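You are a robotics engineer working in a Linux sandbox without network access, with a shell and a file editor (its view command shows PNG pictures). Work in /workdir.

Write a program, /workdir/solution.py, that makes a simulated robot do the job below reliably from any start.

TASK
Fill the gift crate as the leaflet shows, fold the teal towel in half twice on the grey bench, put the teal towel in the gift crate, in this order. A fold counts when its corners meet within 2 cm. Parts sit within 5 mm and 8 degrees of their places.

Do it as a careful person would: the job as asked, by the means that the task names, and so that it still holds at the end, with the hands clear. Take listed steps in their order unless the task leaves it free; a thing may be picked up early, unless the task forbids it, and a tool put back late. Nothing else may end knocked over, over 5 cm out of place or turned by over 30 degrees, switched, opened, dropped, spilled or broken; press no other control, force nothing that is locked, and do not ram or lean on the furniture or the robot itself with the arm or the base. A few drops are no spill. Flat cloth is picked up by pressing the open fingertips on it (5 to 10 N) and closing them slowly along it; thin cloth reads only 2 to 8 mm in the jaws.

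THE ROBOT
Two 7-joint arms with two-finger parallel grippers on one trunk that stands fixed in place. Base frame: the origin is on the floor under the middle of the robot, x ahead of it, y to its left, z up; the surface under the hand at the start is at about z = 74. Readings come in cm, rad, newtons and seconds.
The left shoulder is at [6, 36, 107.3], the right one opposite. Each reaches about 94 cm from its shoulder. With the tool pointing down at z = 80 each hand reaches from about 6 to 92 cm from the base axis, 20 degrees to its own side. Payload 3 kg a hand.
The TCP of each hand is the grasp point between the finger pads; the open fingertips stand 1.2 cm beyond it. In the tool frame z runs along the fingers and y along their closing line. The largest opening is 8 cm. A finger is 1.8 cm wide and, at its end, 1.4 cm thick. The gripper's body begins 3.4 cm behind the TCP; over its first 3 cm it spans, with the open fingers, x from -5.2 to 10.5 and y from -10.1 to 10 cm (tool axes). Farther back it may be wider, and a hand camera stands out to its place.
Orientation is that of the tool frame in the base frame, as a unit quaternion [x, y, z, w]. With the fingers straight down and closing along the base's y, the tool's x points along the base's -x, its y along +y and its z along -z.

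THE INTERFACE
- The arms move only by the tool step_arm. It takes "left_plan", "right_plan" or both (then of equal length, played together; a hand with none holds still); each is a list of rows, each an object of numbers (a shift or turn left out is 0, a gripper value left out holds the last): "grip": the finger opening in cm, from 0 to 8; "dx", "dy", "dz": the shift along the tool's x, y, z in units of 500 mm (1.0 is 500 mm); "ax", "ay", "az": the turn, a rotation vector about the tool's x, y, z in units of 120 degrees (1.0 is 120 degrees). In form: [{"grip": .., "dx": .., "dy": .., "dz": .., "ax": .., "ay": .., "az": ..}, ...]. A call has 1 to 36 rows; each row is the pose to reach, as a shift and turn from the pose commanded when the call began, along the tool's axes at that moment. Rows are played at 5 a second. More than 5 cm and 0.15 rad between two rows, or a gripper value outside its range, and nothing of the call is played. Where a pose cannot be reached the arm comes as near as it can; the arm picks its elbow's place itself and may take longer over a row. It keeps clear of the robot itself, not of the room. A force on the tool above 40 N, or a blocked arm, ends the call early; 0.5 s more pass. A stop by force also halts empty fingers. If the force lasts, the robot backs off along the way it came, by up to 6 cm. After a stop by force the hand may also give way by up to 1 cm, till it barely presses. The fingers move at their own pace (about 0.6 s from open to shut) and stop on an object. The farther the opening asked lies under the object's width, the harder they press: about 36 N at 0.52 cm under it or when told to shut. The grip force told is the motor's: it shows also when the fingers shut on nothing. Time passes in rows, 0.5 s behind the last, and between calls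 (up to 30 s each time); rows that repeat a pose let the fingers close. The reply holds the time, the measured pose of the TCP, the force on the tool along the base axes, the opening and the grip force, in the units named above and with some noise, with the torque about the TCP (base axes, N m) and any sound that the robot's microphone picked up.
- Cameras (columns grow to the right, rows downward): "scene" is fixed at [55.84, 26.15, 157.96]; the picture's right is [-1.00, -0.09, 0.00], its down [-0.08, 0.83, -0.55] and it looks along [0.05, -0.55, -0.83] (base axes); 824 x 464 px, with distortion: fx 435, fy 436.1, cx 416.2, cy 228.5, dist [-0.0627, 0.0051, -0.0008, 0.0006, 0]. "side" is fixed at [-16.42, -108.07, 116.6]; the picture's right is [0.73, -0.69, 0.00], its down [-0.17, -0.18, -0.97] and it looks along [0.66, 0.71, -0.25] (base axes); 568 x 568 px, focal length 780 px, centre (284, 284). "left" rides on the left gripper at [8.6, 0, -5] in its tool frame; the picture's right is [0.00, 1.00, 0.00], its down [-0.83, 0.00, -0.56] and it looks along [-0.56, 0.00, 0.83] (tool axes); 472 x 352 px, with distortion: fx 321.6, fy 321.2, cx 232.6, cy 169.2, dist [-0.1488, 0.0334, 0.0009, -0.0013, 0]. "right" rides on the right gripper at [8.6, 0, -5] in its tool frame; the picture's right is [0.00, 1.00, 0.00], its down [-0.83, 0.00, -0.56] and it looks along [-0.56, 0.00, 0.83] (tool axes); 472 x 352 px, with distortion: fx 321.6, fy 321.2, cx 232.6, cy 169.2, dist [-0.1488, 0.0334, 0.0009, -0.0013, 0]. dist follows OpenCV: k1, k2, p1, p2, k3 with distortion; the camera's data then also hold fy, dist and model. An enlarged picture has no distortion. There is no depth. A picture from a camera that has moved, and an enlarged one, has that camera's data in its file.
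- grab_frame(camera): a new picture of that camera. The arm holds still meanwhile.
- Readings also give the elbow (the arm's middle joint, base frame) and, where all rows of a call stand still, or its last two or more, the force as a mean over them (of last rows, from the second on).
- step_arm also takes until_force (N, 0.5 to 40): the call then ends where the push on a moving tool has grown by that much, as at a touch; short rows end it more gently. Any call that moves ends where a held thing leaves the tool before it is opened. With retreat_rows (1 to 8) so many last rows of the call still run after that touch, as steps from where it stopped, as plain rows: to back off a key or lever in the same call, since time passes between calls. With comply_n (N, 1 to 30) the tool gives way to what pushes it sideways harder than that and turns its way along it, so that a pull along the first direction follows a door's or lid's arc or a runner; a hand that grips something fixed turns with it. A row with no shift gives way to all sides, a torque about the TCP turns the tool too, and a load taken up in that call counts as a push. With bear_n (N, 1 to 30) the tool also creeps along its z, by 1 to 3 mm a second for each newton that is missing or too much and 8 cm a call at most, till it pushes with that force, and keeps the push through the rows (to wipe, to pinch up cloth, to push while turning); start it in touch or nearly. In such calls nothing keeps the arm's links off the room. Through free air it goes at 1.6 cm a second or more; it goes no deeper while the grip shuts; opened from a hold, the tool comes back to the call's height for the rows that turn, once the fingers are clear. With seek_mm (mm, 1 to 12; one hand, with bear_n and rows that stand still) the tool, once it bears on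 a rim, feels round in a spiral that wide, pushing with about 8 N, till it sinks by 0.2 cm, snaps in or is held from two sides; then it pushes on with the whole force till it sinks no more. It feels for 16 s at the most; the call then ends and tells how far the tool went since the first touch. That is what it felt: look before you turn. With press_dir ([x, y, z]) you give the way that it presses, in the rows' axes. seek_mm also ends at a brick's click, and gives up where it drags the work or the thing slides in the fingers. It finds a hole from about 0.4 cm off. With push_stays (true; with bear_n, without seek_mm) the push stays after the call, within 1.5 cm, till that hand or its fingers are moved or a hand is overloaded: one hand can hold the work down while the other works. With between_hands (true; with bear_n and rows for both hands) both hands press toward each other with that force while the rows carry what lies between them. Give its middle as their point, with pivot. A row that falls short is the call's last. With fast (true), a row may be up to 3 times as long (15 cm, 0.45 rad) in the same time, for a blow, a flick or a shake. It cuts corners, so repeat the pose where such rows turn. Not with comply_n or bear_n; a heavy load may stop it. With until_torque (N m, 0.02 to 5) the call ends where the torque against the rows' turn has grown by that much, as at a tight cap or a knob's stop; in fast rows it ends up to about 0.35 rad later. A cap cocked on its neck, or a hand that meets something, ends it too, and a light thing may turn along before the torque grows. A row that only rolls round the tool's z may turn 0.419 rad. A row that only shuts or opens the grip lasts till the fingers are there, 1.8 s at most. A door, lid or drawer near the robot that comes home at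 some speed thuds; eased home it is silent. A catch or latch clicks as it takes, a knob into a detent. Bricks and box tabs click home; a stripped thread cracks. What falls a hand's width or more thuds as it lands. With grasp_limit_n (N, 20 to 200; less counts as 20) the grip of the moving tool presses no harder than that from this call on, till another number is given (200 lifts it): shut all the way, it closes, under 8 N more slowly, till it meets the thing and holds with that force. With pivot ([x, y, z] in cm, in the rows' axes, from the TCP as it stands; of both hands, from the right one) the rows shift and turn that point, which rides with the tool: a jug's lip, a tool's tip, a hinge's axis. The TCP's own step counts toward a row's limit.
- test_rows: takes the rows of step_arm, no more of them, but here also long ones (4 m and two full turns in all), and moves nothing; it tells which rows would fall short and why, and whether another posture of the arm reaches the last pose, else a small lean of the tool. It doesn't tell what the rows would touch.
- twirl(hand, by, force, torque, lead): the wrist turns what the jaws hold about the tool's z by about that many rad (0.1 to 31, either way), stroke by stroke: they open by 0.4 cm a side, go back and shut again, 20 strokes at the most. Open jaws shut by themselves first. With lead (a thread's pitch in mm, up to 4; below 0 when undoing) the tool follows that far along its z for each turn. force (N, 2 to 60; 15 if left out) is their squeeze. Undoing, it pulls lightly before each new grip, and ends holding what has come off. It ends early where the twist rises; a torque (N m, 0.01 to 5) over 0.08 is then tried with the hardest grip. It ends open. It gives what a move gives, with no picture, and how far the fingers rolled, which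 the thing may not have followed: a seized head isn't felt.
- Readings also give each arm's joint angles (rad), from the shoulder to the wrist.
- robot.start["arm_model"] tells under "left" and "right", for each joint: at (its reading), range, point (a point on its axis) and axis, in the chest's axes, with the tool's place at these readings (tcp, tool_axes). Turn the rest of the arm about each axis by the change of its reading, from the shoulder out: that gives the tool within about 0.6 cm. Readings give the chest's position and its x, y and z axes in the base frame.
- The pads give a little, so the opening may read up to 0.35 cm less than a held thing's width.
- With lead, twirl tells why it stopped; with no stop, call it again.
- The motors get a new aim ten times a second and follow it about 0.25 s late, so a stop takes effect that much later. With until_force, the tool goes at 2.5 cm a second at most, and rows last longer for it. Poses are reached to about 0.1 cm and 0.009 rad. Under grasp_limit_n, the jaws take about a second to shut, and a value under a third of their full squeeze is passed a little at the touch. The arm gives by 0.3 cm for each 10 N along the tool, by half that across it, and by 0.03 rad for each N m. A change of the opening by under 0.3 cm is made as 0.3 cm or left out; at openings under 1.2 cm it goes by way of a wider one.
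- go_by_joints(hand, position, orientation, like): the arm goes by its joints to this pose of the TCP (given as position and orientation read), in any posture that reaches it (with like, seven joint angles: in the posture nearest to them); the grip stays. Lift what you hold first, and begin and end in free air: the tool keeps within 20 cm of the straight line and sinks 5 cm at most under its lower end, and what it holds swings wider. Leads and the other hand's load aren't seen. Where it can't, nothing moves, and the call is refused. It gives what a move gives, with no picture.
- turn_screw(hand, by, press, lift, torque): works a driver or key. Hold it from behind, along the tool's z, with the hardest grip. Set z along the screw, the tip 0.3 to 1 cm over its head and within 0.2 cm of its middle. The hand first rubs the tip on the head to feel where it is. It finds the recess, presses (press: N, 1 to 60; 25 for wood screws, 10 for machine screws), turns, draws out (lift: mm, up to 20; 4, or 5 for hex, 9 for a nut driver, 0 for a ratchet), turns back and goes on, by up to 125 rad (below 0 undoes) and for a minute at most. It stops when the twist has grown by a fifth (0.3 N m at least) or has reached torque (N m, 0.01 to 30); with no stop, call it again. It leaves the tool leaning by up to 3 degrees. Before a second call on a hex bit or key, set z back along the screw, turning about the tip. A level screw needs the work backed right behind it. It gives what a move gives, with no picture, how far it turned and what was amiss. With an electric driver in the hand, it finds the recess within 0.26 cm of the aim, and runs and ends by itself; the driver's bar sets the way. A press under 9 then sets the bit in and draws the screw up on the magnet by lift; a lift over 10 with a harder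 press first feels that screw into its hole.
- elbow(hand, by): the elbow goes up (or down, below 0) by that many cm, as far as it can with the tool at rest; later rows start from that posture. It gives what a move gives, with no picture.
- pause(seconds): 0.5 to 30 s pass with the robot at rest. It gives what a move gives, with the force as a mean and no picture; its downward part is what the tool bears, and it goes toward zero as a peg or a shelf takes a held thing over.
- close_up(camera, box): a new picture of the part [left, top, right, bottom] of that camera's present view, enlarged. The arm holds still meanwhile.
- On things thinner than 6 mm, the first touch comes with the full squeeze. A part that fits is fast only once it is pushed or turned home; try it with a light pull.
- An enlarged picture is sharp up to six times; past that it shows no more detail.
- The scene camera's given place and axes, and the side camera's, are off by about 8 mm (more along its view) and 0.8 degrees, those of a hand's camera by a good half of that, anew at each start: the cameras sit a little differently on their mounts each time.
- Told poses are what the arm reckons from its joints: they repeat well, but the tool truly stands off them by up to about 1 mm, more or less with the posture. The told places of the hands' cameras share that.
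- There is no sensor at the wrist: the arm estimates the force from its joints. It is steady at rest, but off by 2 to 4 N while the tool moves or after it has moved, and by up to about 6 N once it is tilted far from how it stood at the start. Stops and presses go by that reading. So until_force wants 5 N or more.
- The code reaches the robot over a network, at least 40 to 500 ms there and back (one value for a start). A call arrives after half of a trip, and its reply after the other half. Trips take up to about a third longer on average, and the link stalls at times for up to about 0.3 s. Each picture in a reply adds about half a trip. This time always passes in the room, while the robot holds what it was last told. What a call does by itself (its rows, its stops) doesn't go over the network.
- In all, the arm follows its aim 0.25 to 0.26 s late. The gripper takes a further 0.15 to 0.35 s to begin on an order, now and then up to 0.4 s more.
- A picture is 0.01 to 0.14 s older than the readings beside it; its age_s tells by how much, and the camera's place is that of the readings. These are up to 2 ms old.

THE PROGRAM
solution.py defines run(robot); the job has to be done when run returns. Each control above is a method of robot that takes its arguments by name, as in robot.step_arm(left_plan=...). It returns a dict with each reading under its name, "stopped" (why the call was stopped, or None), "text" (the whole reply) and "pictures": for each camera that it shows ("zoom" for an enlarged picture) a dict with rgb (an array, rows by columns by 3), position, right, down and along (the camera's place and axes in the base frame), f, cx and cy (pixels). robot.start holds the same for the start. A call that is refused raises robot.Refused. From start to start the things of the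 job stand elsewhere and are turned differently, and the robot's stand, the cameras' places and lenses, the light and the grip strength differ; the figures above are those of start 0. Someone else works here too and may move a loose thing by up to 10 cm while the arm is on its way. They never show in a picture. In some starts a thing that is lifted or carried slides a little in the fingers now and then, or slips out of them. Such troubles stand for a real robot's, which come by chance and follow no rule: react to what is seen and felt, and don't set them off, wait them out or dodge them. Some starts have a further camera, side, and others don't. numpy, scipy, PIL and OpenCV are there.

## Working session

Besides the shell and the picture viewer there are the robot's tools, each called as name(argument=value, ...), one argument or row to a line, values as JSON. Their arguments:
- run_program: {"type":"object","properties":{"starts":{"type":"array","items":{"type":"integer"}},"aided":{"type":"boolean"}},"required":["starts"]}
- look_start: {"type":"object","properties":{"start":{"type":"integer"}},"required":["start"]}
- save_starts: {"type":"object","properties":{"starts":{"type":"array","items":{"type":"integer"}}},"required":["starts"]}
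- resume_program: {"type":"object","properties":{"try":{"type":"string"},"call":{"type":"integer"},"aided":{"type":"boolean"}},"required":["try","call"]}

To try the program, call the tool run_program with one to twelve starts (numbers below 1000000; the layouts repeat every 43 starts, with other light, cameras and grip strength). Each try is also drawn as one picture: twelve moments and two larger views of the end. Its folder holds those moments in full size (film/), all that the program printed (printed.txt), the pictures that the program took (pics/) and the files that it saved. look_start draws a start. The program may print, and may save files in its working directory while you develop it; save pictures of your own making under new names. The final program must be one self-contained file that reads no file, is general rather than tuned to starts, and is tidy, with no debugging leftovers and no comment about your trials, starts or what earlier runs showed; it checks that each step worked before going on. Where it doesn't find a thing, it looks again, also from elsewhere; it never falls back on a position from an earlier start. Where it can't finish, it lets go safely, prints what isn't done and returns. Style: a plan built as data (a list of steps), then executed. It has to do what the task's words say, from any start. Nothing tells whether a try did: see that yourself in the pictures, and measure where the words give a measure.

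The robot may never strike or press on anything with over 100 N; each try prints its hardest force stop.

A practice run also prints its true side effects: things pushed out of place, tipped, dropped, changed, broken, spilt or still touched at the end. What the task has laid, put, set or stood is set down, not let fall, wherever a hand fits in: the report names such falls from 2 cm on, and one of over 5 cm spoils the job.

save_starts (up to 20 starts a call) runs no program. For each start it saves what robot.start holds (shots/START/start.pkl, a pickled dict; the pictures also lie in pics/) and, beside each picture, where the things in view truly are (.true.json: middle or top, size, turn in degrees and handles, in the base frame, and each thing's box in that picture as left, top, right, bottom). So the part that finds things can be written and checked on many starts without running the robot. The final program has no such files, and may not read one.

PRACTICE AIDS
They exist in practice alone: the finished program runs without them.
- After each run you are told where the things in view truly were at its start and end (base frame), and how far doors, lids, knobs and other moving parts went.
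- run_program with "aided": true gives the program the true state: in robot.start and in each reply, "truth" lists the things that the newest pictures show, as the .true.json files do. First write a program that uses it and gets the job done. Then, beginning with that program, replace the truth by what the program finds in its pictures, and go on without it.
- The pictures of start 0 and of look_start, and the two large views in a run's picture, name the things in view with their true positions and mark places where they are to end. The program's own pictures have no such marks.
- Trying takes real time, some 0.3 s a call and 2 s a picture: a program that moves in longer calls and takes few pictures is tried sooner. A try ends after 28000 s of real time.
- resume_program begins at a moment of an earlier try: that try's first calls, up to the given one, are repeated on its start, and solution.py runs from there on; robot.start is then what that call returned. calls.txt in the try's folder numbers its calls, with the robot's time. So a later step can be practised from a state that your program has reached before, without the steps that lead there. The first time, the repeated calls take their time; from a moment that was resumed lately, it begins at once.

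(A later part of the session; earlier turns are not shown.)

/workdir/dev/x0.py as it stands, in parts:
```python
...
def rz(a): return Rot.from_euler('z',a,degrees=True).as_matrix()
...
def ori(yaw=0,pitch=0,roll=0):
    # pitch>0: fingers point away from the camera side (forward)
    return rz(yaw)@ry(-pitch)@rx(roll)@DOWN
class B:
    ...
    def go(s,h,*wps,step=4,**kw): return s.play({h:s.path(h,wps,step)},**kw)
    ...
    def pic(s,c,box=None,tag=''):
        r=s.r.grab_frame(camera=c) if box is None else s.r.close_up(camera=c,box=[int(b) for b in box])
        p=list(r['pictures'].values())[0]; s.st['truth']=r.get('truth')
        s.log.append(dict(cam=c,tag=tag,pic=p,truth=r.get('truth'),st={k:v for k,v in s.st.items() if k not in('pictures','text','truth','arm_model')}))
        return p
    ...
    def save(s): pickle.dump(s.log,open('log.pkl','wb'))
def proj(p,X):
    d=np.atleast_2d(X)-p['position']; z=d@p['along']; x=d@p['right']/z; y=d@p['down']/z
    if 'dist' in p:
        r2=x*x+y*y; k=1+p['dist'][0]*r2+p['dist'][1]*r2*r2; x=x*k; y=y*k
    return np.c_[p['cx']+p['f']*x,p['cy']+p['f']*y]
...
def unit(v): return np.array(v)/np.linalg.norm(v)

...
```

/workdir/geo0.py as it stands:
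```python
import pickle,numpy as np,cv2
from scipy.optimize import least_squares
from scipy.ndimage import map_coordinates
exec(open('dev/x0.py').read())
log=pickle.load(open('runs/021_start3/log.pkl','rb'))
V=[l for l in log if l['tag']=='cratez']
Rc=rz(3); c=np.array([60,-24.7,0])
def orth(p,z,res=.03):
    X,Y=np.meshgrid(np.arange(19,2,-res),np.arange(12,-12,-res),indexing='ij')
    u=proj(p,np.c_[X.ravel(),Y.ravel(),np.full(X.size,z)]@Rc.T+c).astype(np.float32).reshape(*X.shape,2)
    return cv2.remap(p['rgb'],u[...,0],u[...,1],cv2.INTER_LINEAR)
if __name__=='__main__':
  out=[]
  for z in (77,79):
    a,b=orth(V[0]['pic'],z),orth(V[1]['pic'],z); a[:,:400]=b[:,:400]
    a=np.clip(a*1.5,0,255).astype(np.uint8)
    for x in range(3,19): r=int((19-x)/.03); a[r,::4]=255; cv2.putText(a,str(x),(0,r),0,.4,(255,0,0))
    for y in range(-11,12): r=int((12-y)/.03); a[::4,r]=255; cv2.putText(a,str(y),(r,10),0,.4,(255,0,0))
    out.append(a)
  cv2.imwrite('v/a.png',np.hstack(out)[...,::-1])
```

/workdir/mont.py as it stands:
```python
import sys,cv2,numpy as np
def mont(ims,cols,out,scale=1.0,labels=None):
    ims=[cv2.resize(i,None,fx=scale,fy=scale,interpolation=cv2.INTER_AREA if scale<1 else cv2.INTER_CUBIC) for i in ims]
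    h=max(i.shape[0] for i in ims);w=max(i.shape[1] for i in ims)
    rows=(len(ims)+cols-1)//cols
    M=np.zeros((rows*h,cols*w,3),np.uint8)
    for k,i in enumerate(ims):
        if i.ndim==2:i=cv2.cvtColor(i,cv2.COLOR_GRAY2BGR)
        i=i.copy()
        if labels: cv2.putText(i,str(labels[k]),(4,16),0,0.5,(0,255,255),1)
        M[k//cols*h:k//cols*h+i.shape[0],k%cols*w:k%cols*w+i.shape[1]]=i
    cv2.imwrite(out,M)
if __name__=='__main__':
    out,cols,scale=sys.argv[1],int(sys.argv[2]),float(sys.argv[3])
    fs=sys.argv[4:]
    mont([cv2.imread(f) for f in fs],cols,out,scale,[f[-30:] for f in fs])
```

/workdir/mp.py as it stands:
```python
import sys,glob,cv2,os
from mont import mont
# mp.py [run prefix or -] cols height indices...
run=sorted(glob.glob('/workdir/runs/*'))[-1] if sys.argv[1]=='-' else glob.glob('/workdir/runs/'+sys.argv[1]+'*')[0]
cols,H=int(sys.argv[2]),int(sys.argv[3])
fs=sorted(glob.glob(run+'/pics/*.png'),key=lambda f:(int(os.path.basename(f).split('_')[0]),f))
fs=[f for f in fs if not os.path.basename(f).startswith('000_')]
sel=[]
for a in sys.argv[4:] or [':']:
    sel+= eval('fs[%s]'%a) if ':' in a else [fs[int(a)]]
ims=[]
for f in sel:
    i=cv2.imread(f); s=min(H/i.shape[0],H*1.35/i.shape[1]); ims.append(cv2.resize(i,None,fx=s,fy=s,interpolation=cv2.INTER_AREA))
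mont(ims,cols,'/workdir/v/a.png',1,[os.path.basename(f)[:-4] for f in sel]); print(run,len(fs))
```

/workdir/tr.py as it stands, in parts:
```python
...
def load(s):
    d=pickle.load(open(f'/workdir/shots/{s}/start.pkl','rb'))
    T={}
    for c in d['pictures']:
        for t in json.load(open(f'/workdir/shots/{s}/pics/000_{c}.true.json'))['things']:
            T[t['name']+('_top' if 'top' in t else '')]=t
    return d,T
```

View /workdir/v/a.png

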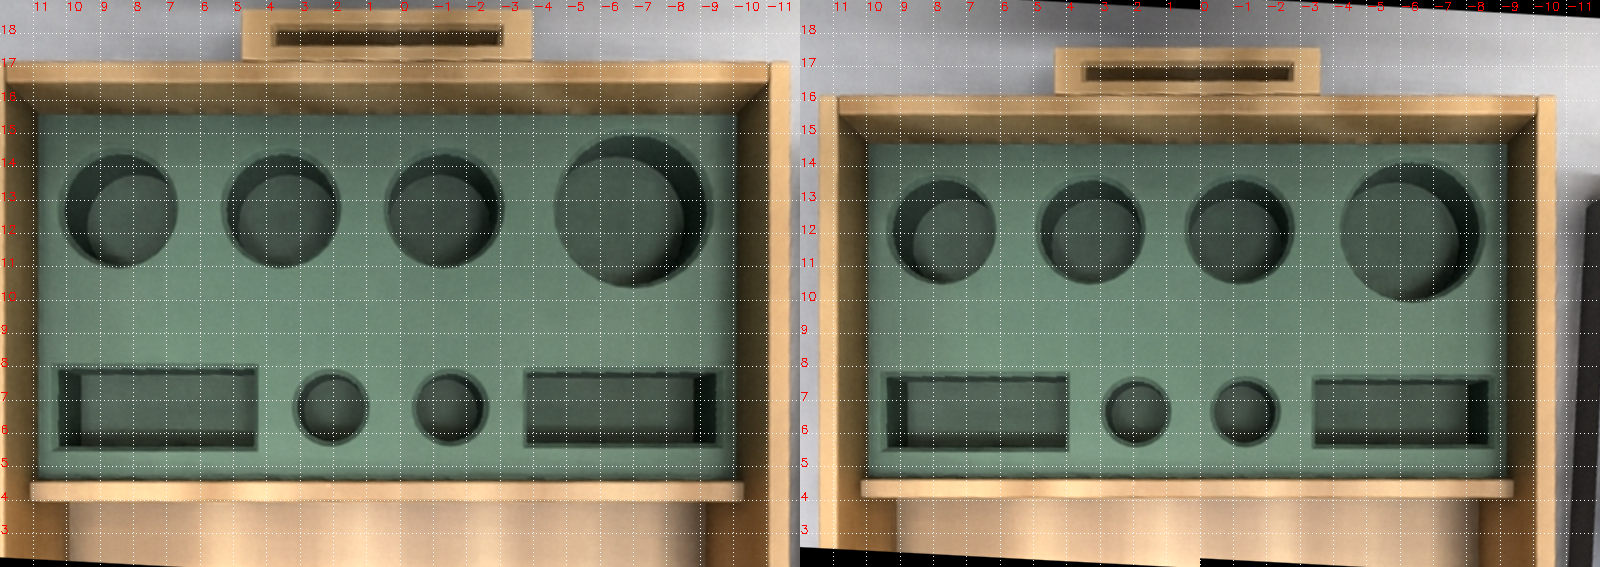

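```bash
cd /workdir; cat > geo1.py <<'E'
from geo0 import *
# params
P0=dict(xb=15.9,xd0=3.7,xd1=4.3,yb=12.4,yf=6.5,jy=-7.4,ly=-1.75,wy=3.15,sy=8.05,by=-6.95,ry=-1.9,my=1.7,oy=6.85,jr=2.28,br=1.68,sr=1.03,bw=2.88,bd=1.08,ow=2.98,od=1.18,sx=16.55,sw=3.1,sd=.23,bw2=4.0,yi=10.5,zc=76.85)
K=list(P0)
def line(a,b,n=20): t=np.linspace(.08,.92,n)[:,None]; a=np.array(a,float); b=np.array(b,float); return a+(b-a)*t,np.tile(unit(b-a),(n,1))
def circ(x,y,z,r,n=48): t=np.arange(n)*2*np.pi/n; return np.c_[x+r*np.cos(t),y+r*np.sin(t),np.full(n,z)],np.c_[-np.sin(t),np.cos(t),0*t]
def rect(x,y,z,a,b): C=[(x-a,y-b,z),(x+a,y-b,z),(x+a,y+b,z),(x-a,y+b,z)]; return [line(C[i],C[(i+1)%4],20 if i%2 else 8) for i in range(4)]
def model(g):
    g=type('G',(),g); z=g.zc
    E=[circ(g.yb,g.jy,z,g.jr)]+[circ(g.yb,y,z,g.br) for y in (g.ly,g.wy,g.sy)]+[circ(g.yf,y,z,g.sr) for y in (g.ry,g.my)]
    E+=rect(g.yf,g.by,z,g.bd,g.bw)+rect(g.yf,g.oy,z,g.od,g.ow)+rect(g.sx,0,78.85,g.sd,g.sw)
    E+=[line((g.xb,4.5,79),(g.xb,11,79)),line((g.xb,-4.5,79),(g.xb,-11,79)),line((17.3,-3.9,79),(17.3,3.9,79))]
    for s in (-1,1): E+=[line((g.xb,s*g.bw2,79),(17.3,s*g.bw2,79),6),line((0,s*11.1,79),(15.5,s*11.1,79)),line((4.5,s*g.yi,79),(15,s*g.yi,79)),line((4.5,s*g.yi,77),(15,s*g.yi,77))]
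    E+=[line((g.xb-.6,-10,77),(g.xb-.6,10,77)),line((g.xb-.6,-10,79),(g.xb-.6,10,79)),line((g.xd1,-10,77.6),(g.xd1,10,77.6)),line((g.xd0,-10,77.6),(g.xd0,10,77.6))]
    return np.vstack([e[0] for e in E]),np.vstack([e[1] for e in E])
def cam(l,m):
    p=dict(l['pic']); R=Rot.from_quat(l['st']['right_orientation']).as_matrix(); D=Rot.from_rotvec(R@m[3:6]).as_matrix()
    for k in ('right','down','along'): p[k]=D@np.array(p[k])
    p['position']=np.array(p['position'])+R@m[:3]; return p
def world(x,X): return X@rz(3+x[8]).T+c+[x[6],x[7],0]
x=np.r_[np.zeros(9),[P0[k] for k in K]]
# seed the mount shift
R0=Rot.from_quat(V[0]['st']['right_orientation']).as_matrix(); x[:3]=R0.T@(Rc@[-.25,-.42,0])
for it,rng in enumerate([8,6,4,3,2,1.5,1.5]):
    X,T=model(dict(zip(K,x[9:]))); obs=[]
    for l in V:
        p=cam(l,x); u=proj(p,world(x,X)); t=proj(p,world(x,X+T*.01))-u; t/=np.linalg.norm(t,axis=1)[:,None]; n=np.c_[-t[:,1],t[:,0]]
        im=cv2.GaussianBlur(np.log(p['rgb']+15.),(0,0),.8); s=np.arange(-rng-1,rng+1.01,.25)
        q=(u[:,None]+n[:,None]*s[:,None]).astype(np.float32); pr=cv2.remap(im,q[...,0],q[...,1],cv2.INTER_CUBIC)
        g=np.linalg.norm(pr[:,4:]-pr[:,:-4],axis=2); j=g.argmax(1); ok=(j>0)&(j<g.shape[1]-1)&(g.max(1)>.07)&(u>8).all(1)&(u<[463,343]).all(1)
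        obs.append((ok,u+n*s[2:-2][j][:,None],n))
    def res(x):
        X,_=model(dict(zip(K,x[9:]))); r=[((proj(cam(l,x),world(x,X))-o)*n).sum(1)[ok] for l,(ok,o,n) in zip(V,obs)]
        return np.r_[np.concatenate(r),(x[9:]-[P0[k] for k in K])*(300 if it<3 else 1)]
    r=least_squares(res,x,loss='cauchy',f_scale=max(.4,rng/4)); x=r.x; print(it,len(r.fun),np.median(abs(r.fun)).round(2),x[:3].round(2),np.degrees(x[3:6]).round(2),x[6:9].round(2))
print({k:round(float(v),3) for k,v in zip(K,x[9:])})
X,_=model(dict(zip(K,x[9:]))); ims=[]
for l in V[:12:2]:
    im=cv2.resize(l['pic']['rgb'],None,fx=2,fy=2,interpolation=cv2.INTER_CUBIC)
    for u in proj(cam(l,x),world(x,X)): cv2.circle(im,tuple(np.round(u*2+.5).astype(int)),1,(255,0,0),-1)
    ims.append(im[...,::-1])
from mont import mont
mont(ims[:4],2,'v/a.png',.85,list('abcd'))
print({k:V[0]['pic'][k] for k in V[0]['pic'] if k!='rgb'})
E
python geo1.py
```

```text
0 6758 0.42 [ 0.11 -0.33 -0.12] [-0.12  0.41  0.2 ] [ 0.03  0.11 -0.25]
1 6958 0.38 [ 0.12 -0.34 -0.11] [-0.1   0.39  0.11] [ 0.04  0.09 -0.16]
2 7010 0.39 [ 0.14 -0.34 -0.11] [-0.1   0.36  0.09] [ 0.04  0.09 -0.14]
3 6991 0.29 [ 0.14 -0.35 -0.11] [-0.09  0.36  0.08] [ 0.05  0.09 -0.12]
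4 6728 0.28 [ 0.15 -0.35 -0.11] [-0.1   0.35  0.08] [ 0.05  0.09 -0.12]
5 6663 0.27 [ 0.16 -0.35 -0.11] [-0.09  0.34  0.06] [ 0.05  0.09 -0.1 ]
6 6631 0.26 [ 0.15 -0.35 -0.11] [-0.09  0.35  0.05] [ 0.05  0.08 -0.1 ]
{'xb': 15.883, 'xd0': 3.697, 'xd1': 4.237, 'yb': 12.476, 'yf': 6.46, 'jy': -7.42, 'ly': -1.702, 'wy': 3.211, 'sy': 8.124, 'by': -7.124, 'ry': -1.902, 'my': 1.702, 'oy': 7.023, 'jr': 2.27, 'br': 1.675, 'sr': 1.018, 'bw': 2.881, 'bd': 1.076, 'ow': 2.986, 'od': 1.176, 'sx': 16.395, 'sw': 3.063, 'sd': -0.0, 'bw2': 4.002, 'yi': 10.526, 'zc': 76.761}
{'position': array([ 65.27, -24.12, 100.39]), 'right': array([0.0013, 1.    , 0.0026]), 'down': array([ 0.9701, -0.0019,  0.2426]), 'along': array([ 0.2426,  0.0022, -0.9701]), 'f': 470.4, 'cx': 378.0, 'cy': 189.9, 'age_s': 0.051}
```

View /workdir/v/a.png

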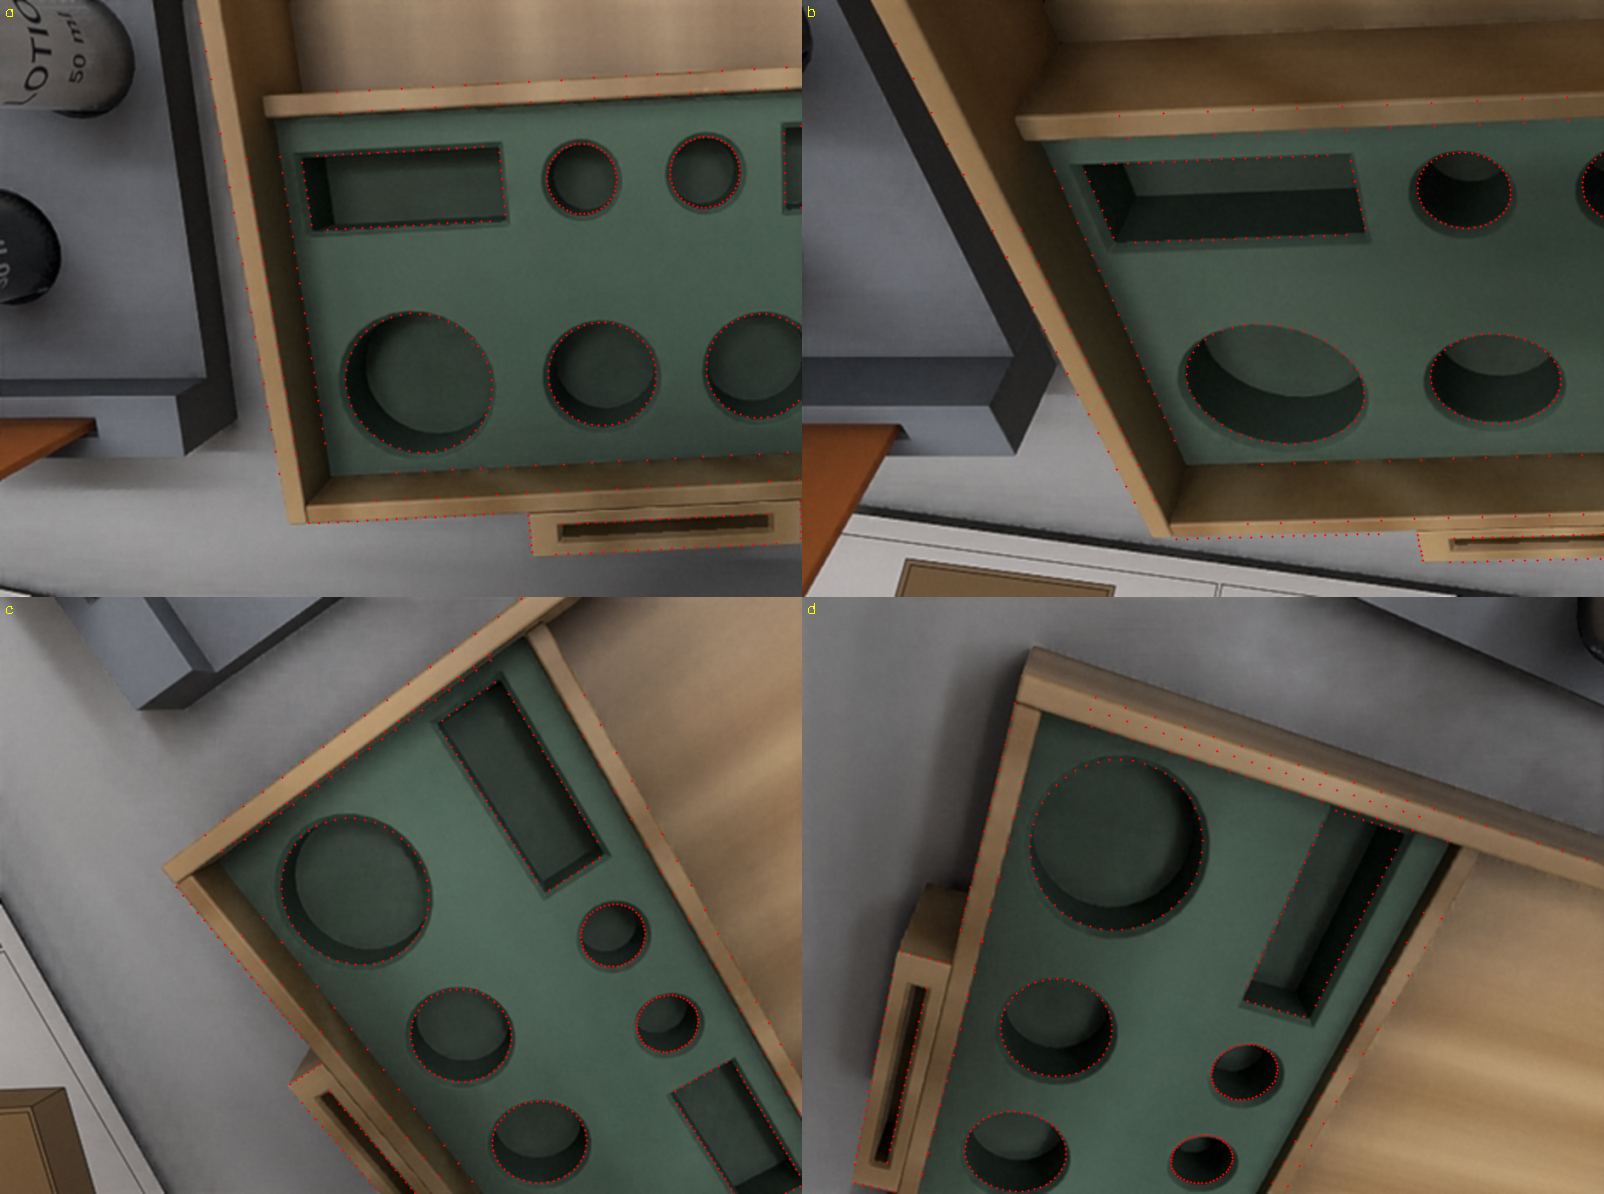

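```bash
cd /workdir
cat > dev/e18.py <<'E'
def view(b,h,tgt,yaw,pitch,dist):
    R=ori(yaw,pitch); al=R@unit([-.56,0,.83]); cam=np.array(tgt)-al*dist
    return cam-R@[8.6,0,-5],R
def boxof(p,X,m=4):
    u=proj(p,X); return [max(0,u[:,0].min()-m),max(0,u[:,1].min()-m),min(471,u[:,0].max()+m),min(351,u[:,1].max()+m)]
def run(robot):
    b=B(robot); b.go('left',([45,30,112],ori(0))); h='right'
    c=np.array([60,-24.7,0]); L=lambda x,y,z: c+rz(3)@[x,y,0]+[0,0,z]
    for yaw,pitch,d in [(0,-20,24),(70,-10,26),(-70,-10,26)]:
        p,R=view(b,h,L(11,0,77),yaw,pitch,d); b.go(h,(p,R,8)); pic=b.pic(h,tag='cratez')
        b.pic(h,boxof(pic,[L(x,y,79) for x in (15,18) for y in (-4.5,4.5)]),tag='slot')
    for yaw,pitch in [(90,30),(45,20),(-60,15),(0,-20)]:
        p,R=view(b,h,[60,-45,80],yaw,pitch,32); b.go(h,(p+[0,0,1],R,8)); pic=b.pic(h,tag='items')
        for q,r in (([64,-45,80],6),([50,-46,79],7)):
            b.pic(h,boxof(pic,[np.array(q)+[x,y,z] for x in (-r,r) for y in (-r,r) for z in (-2,3)],0),tag='itemz')
    b.go(h,([50,-45,105],ori(0),2)); b.pic(h,[136,220,336,351],tag='pad')
    b.go('left',([50,-12,108],ori(-90,56))); b.go(h,([50,-35,108],ori(0),3)); b.pic('left',tag='hand'); b.pic('left',[140,60,330,200],tag='hand')
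    b.go(h,([50,-35,108],ori(60),3)); b.pic('left',[140,60,330,200],tag='hand')
    b.save()
E
cat dev/x0.py dev/e18.py > solution.py
```

```text
(no output)
```

run_program(
  starts=[3],
  aided=true,
)

```text
start 3: the program ran to its end; ended at 43 s after 34 calls; force stops 0; side effects: none; picture: runs/022_start3/film.png
truly, at the start (base frame, cm): gift crate middle [60.0, -24.7, 76.5], turned -87.0 degrees; small shampoo bottle middle [62.9, -47.7, 78.8], turned -90.0 degrees; small body wash bottle middle [68.6, -44.5, 78.8], turned -90.0 degrees; small lotion bottle middle [62.9, -41.3, 78.8], turned -90.0 degrees; hand cream jar middle [46.2, -41.8, 76.6], turned -90.0 degrees; guest soap carton middle [57.2, -44.5, 77.5], turned -90.0 degrees; lip balm middle [51.3, -52.9, 77.3], turned 103.0 degrees; scent roller middle [52.0, -40.3, 78.4], turned -90.0 degrees; nail brush carton middle [52.0, -47.0, 77.0], turned -90.0 degrees; gift card middle [73.9, -44.5, 78.9], turned -90.0 degrees; teal towel middle [53.1, 9.6, 76.1], its own corners [[46.1, 5.9, 75.2], [50.8, 12.8, 74.2], [46.1, 13.9, 74.3], [65.5, 2.2, 74.3]], 24% lying open; grey bench top [78.5, -38.5, 74.0], turned -90.0 degrees; gift crate top [53.5, -25.0, 74.6], turned -87.0 degrees; toiletries holder middle [59.1, -44.5, 75.7], turned -90.0 degrees
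truly, at the end (base frame, cm): gift crate middle [60.0, -24.7, 76.5], turned -87.0 degrees; small shampoo bottle middle [62.9, -47.7, 78.8], turned -90.0 degrees; small body wash bottle middle [68.6, -44.5, 78.8], turned -90.0 degrees; small lotion bottle middle [62.9, -41.3, 78.8], turned -90.0 degrees; hand cream jar middle [46.2, -41.8, 76.6], turned -90.0 degrees; guest soap carton middle [57.2, -44.5, 77.5], turned -90.0 degrees; lip balm middle [51.3, -52.9, 77.3], turned 103.0 degrees; scent roller middle [52.0, -40.3, 78.4], turned -90.0 degrees; nail brush carton middle [52.0, -47.0, 77.0], turned -90.0 degrees; gift card middle [73.9, -44.5, 78.9], turned -90.0 degrees; teal towel middle [53.1, 9.6, 76.1], its own corners [[46.1, 5.9, 75.2], [50.8, 12.8, 74.2], [46.1, 13.9, 74.3], [65.5, 2.2, 74.3]], 24% lying open; grey bench top [78.5, -38.5, 74.0], turned -90.0 degrees; gift crate top [53.5, -25.0, 74.6], turned -87.0 degrees; toiletries holder middle [59.1, -44.5, 75.7], turned -90.0 degrees
```

```bash
cd /workdir; python mp.py - 4 350 1 3 7 8 10 11 13 16 -4:
```

```text
/workdir/runs/022_start3 22
```

View /workdir/v/a.png

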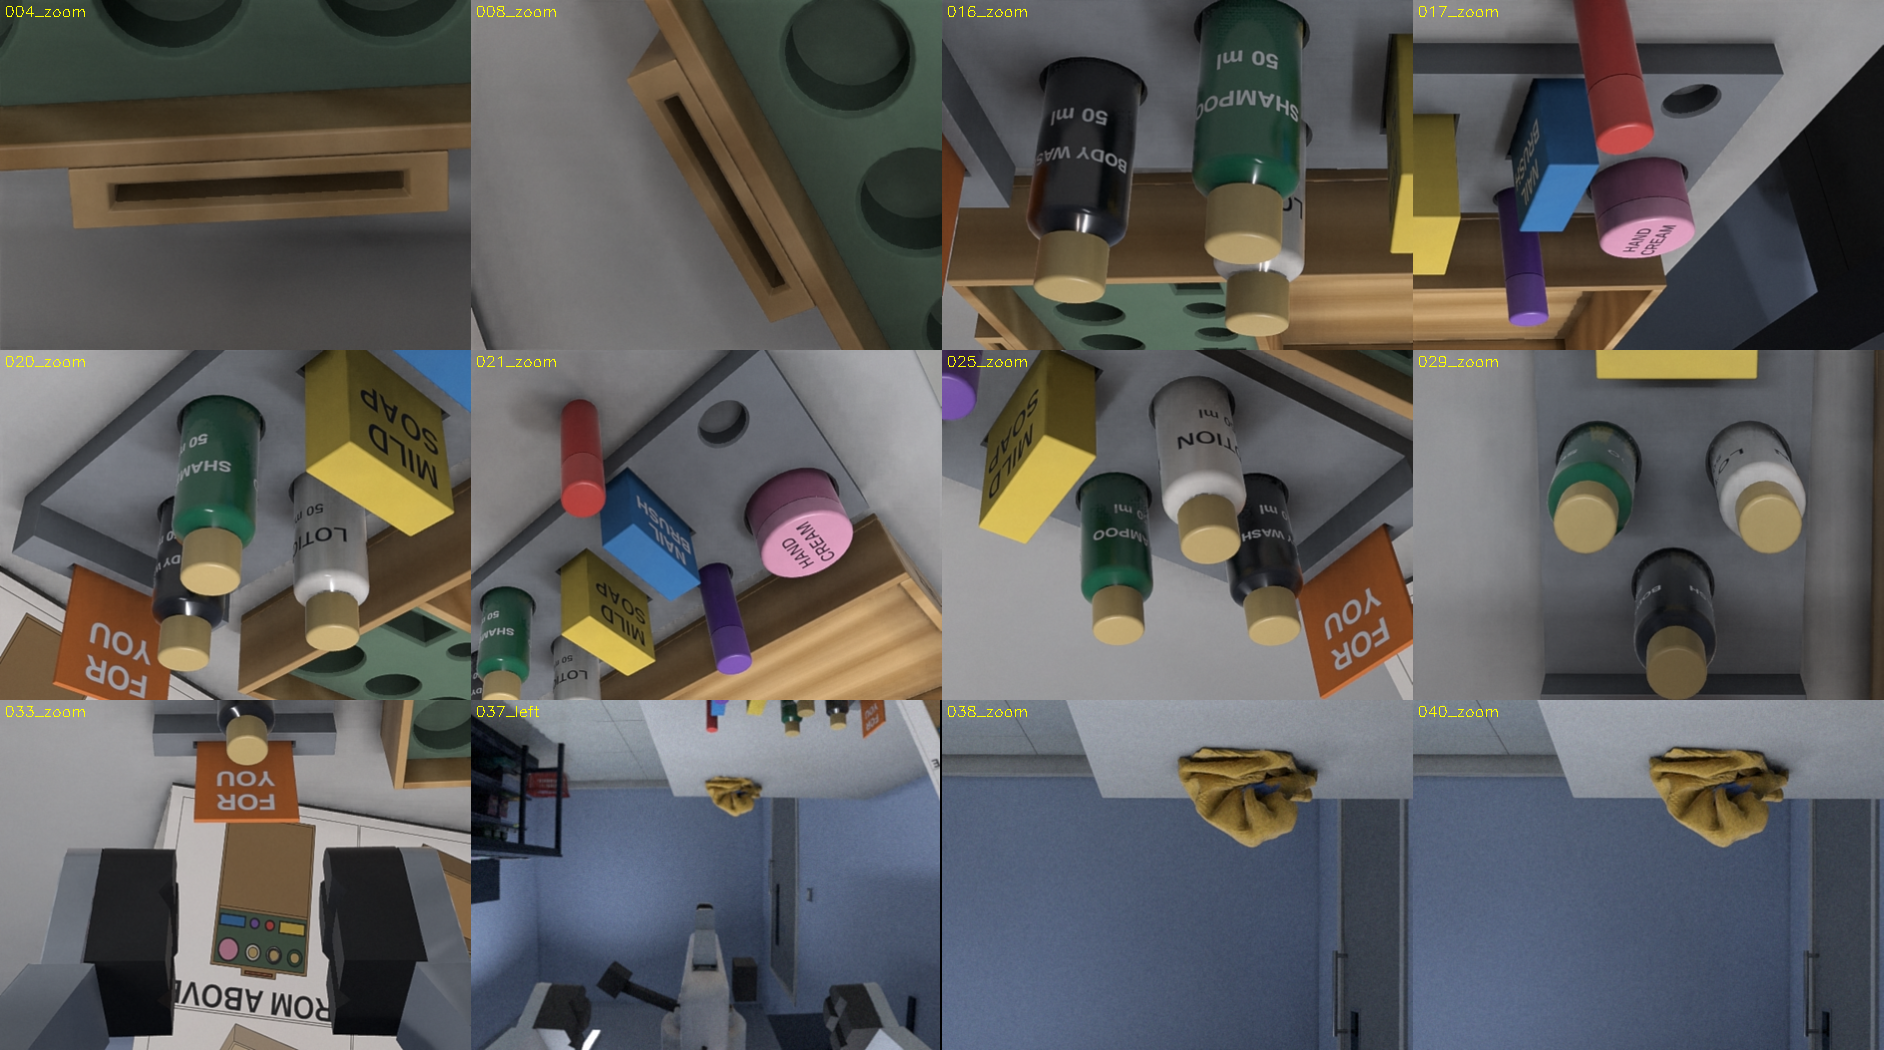

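```bash
cd /workdir; cat > geo2.py <<'E'
import pickle,numpy as np,cv2
exec(open('dev/x0.py').read())
log=pickle.load(open('runs/022_start3/log.pkl','rb'))
m=np.r_[.15,-.35,-.11,np.radians([-.09,.35,.05])]
def cam(l):
    p=dict(l['pic']); R=Rot.from_quat(l['st']['right_orientation']).as_matrix(); D=Rot.from_rotvec(R@m[3:6]).as_matrix()
    for k in ('right','down','along'): p[k]=D@np.array(p[k])
    p['position']=np.array(p['position'])+R@m[:3]; return p
def plane(p,o,a,b,ra,rb,res=.02):
    A,Bq=np.meshgrid(np.arange(*ra,res),np.arange(rb[1],rb[0],-res)); X=o+A.ravel()[:,None]*a+Bq.ravel()[:,None]*b
    u=proj(p,X).astype(np.float32).reshape(*A.shape,2); im=np.clip(cv2.remap(p['rgb'],u[...,0],u[...,1],cv2.INTER_CUBIC)*1.3,0,255).astype(np.uint8)
    for v in range(int(np.ceil(ra[0])),int(np.ceil(ra[1]))): r=int((v-ra[0])/res); im[::4,r]=255; cv2.putText(im,str(v),(r,10),0,.4,(255,0,0))
    for v in range(int(rb[0])+1,int(rb[1])+1): r=int((rb[1]-v)/res); im[r,::4]=255; cv2.putText(im,str(v),(0,r),0,.4,(255,0,0))
    return im
I=[l for l in log if l['tag']=='itemz']; out=[]
for l,q in ((I[0],(62.9,-47.7)),(I[0],(68.6,-44.5)),(I[1],(46.2,-41.8)),(I[1],(52,-40.3)),(I[0],(73.9,-44.5))):
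    p=cam(l); d=unit(np.r_[q-p['position'][:2],0]); out.append(plane(p,np.r_[q,0],np.array([d[1],-d[0],0]),np.array([0,0,1.]),(-3,3),(75.5,85)))
S=[l for l in log if l['tag']=='slot']; c=np.array([60.05,-24.62,79]); Rc=rz(2.9)
o2=[plane(cam(l),c,-Rc[:,1],Rc[:,0],(-5,5),(14.5,18.5)) for l in S]
cv2.imwrite('v/a.png',np.vstack([np.hstack(out),np.hstack(o2)])[...,::-1])
E
python geo2.py
```

```text
(no output)
```

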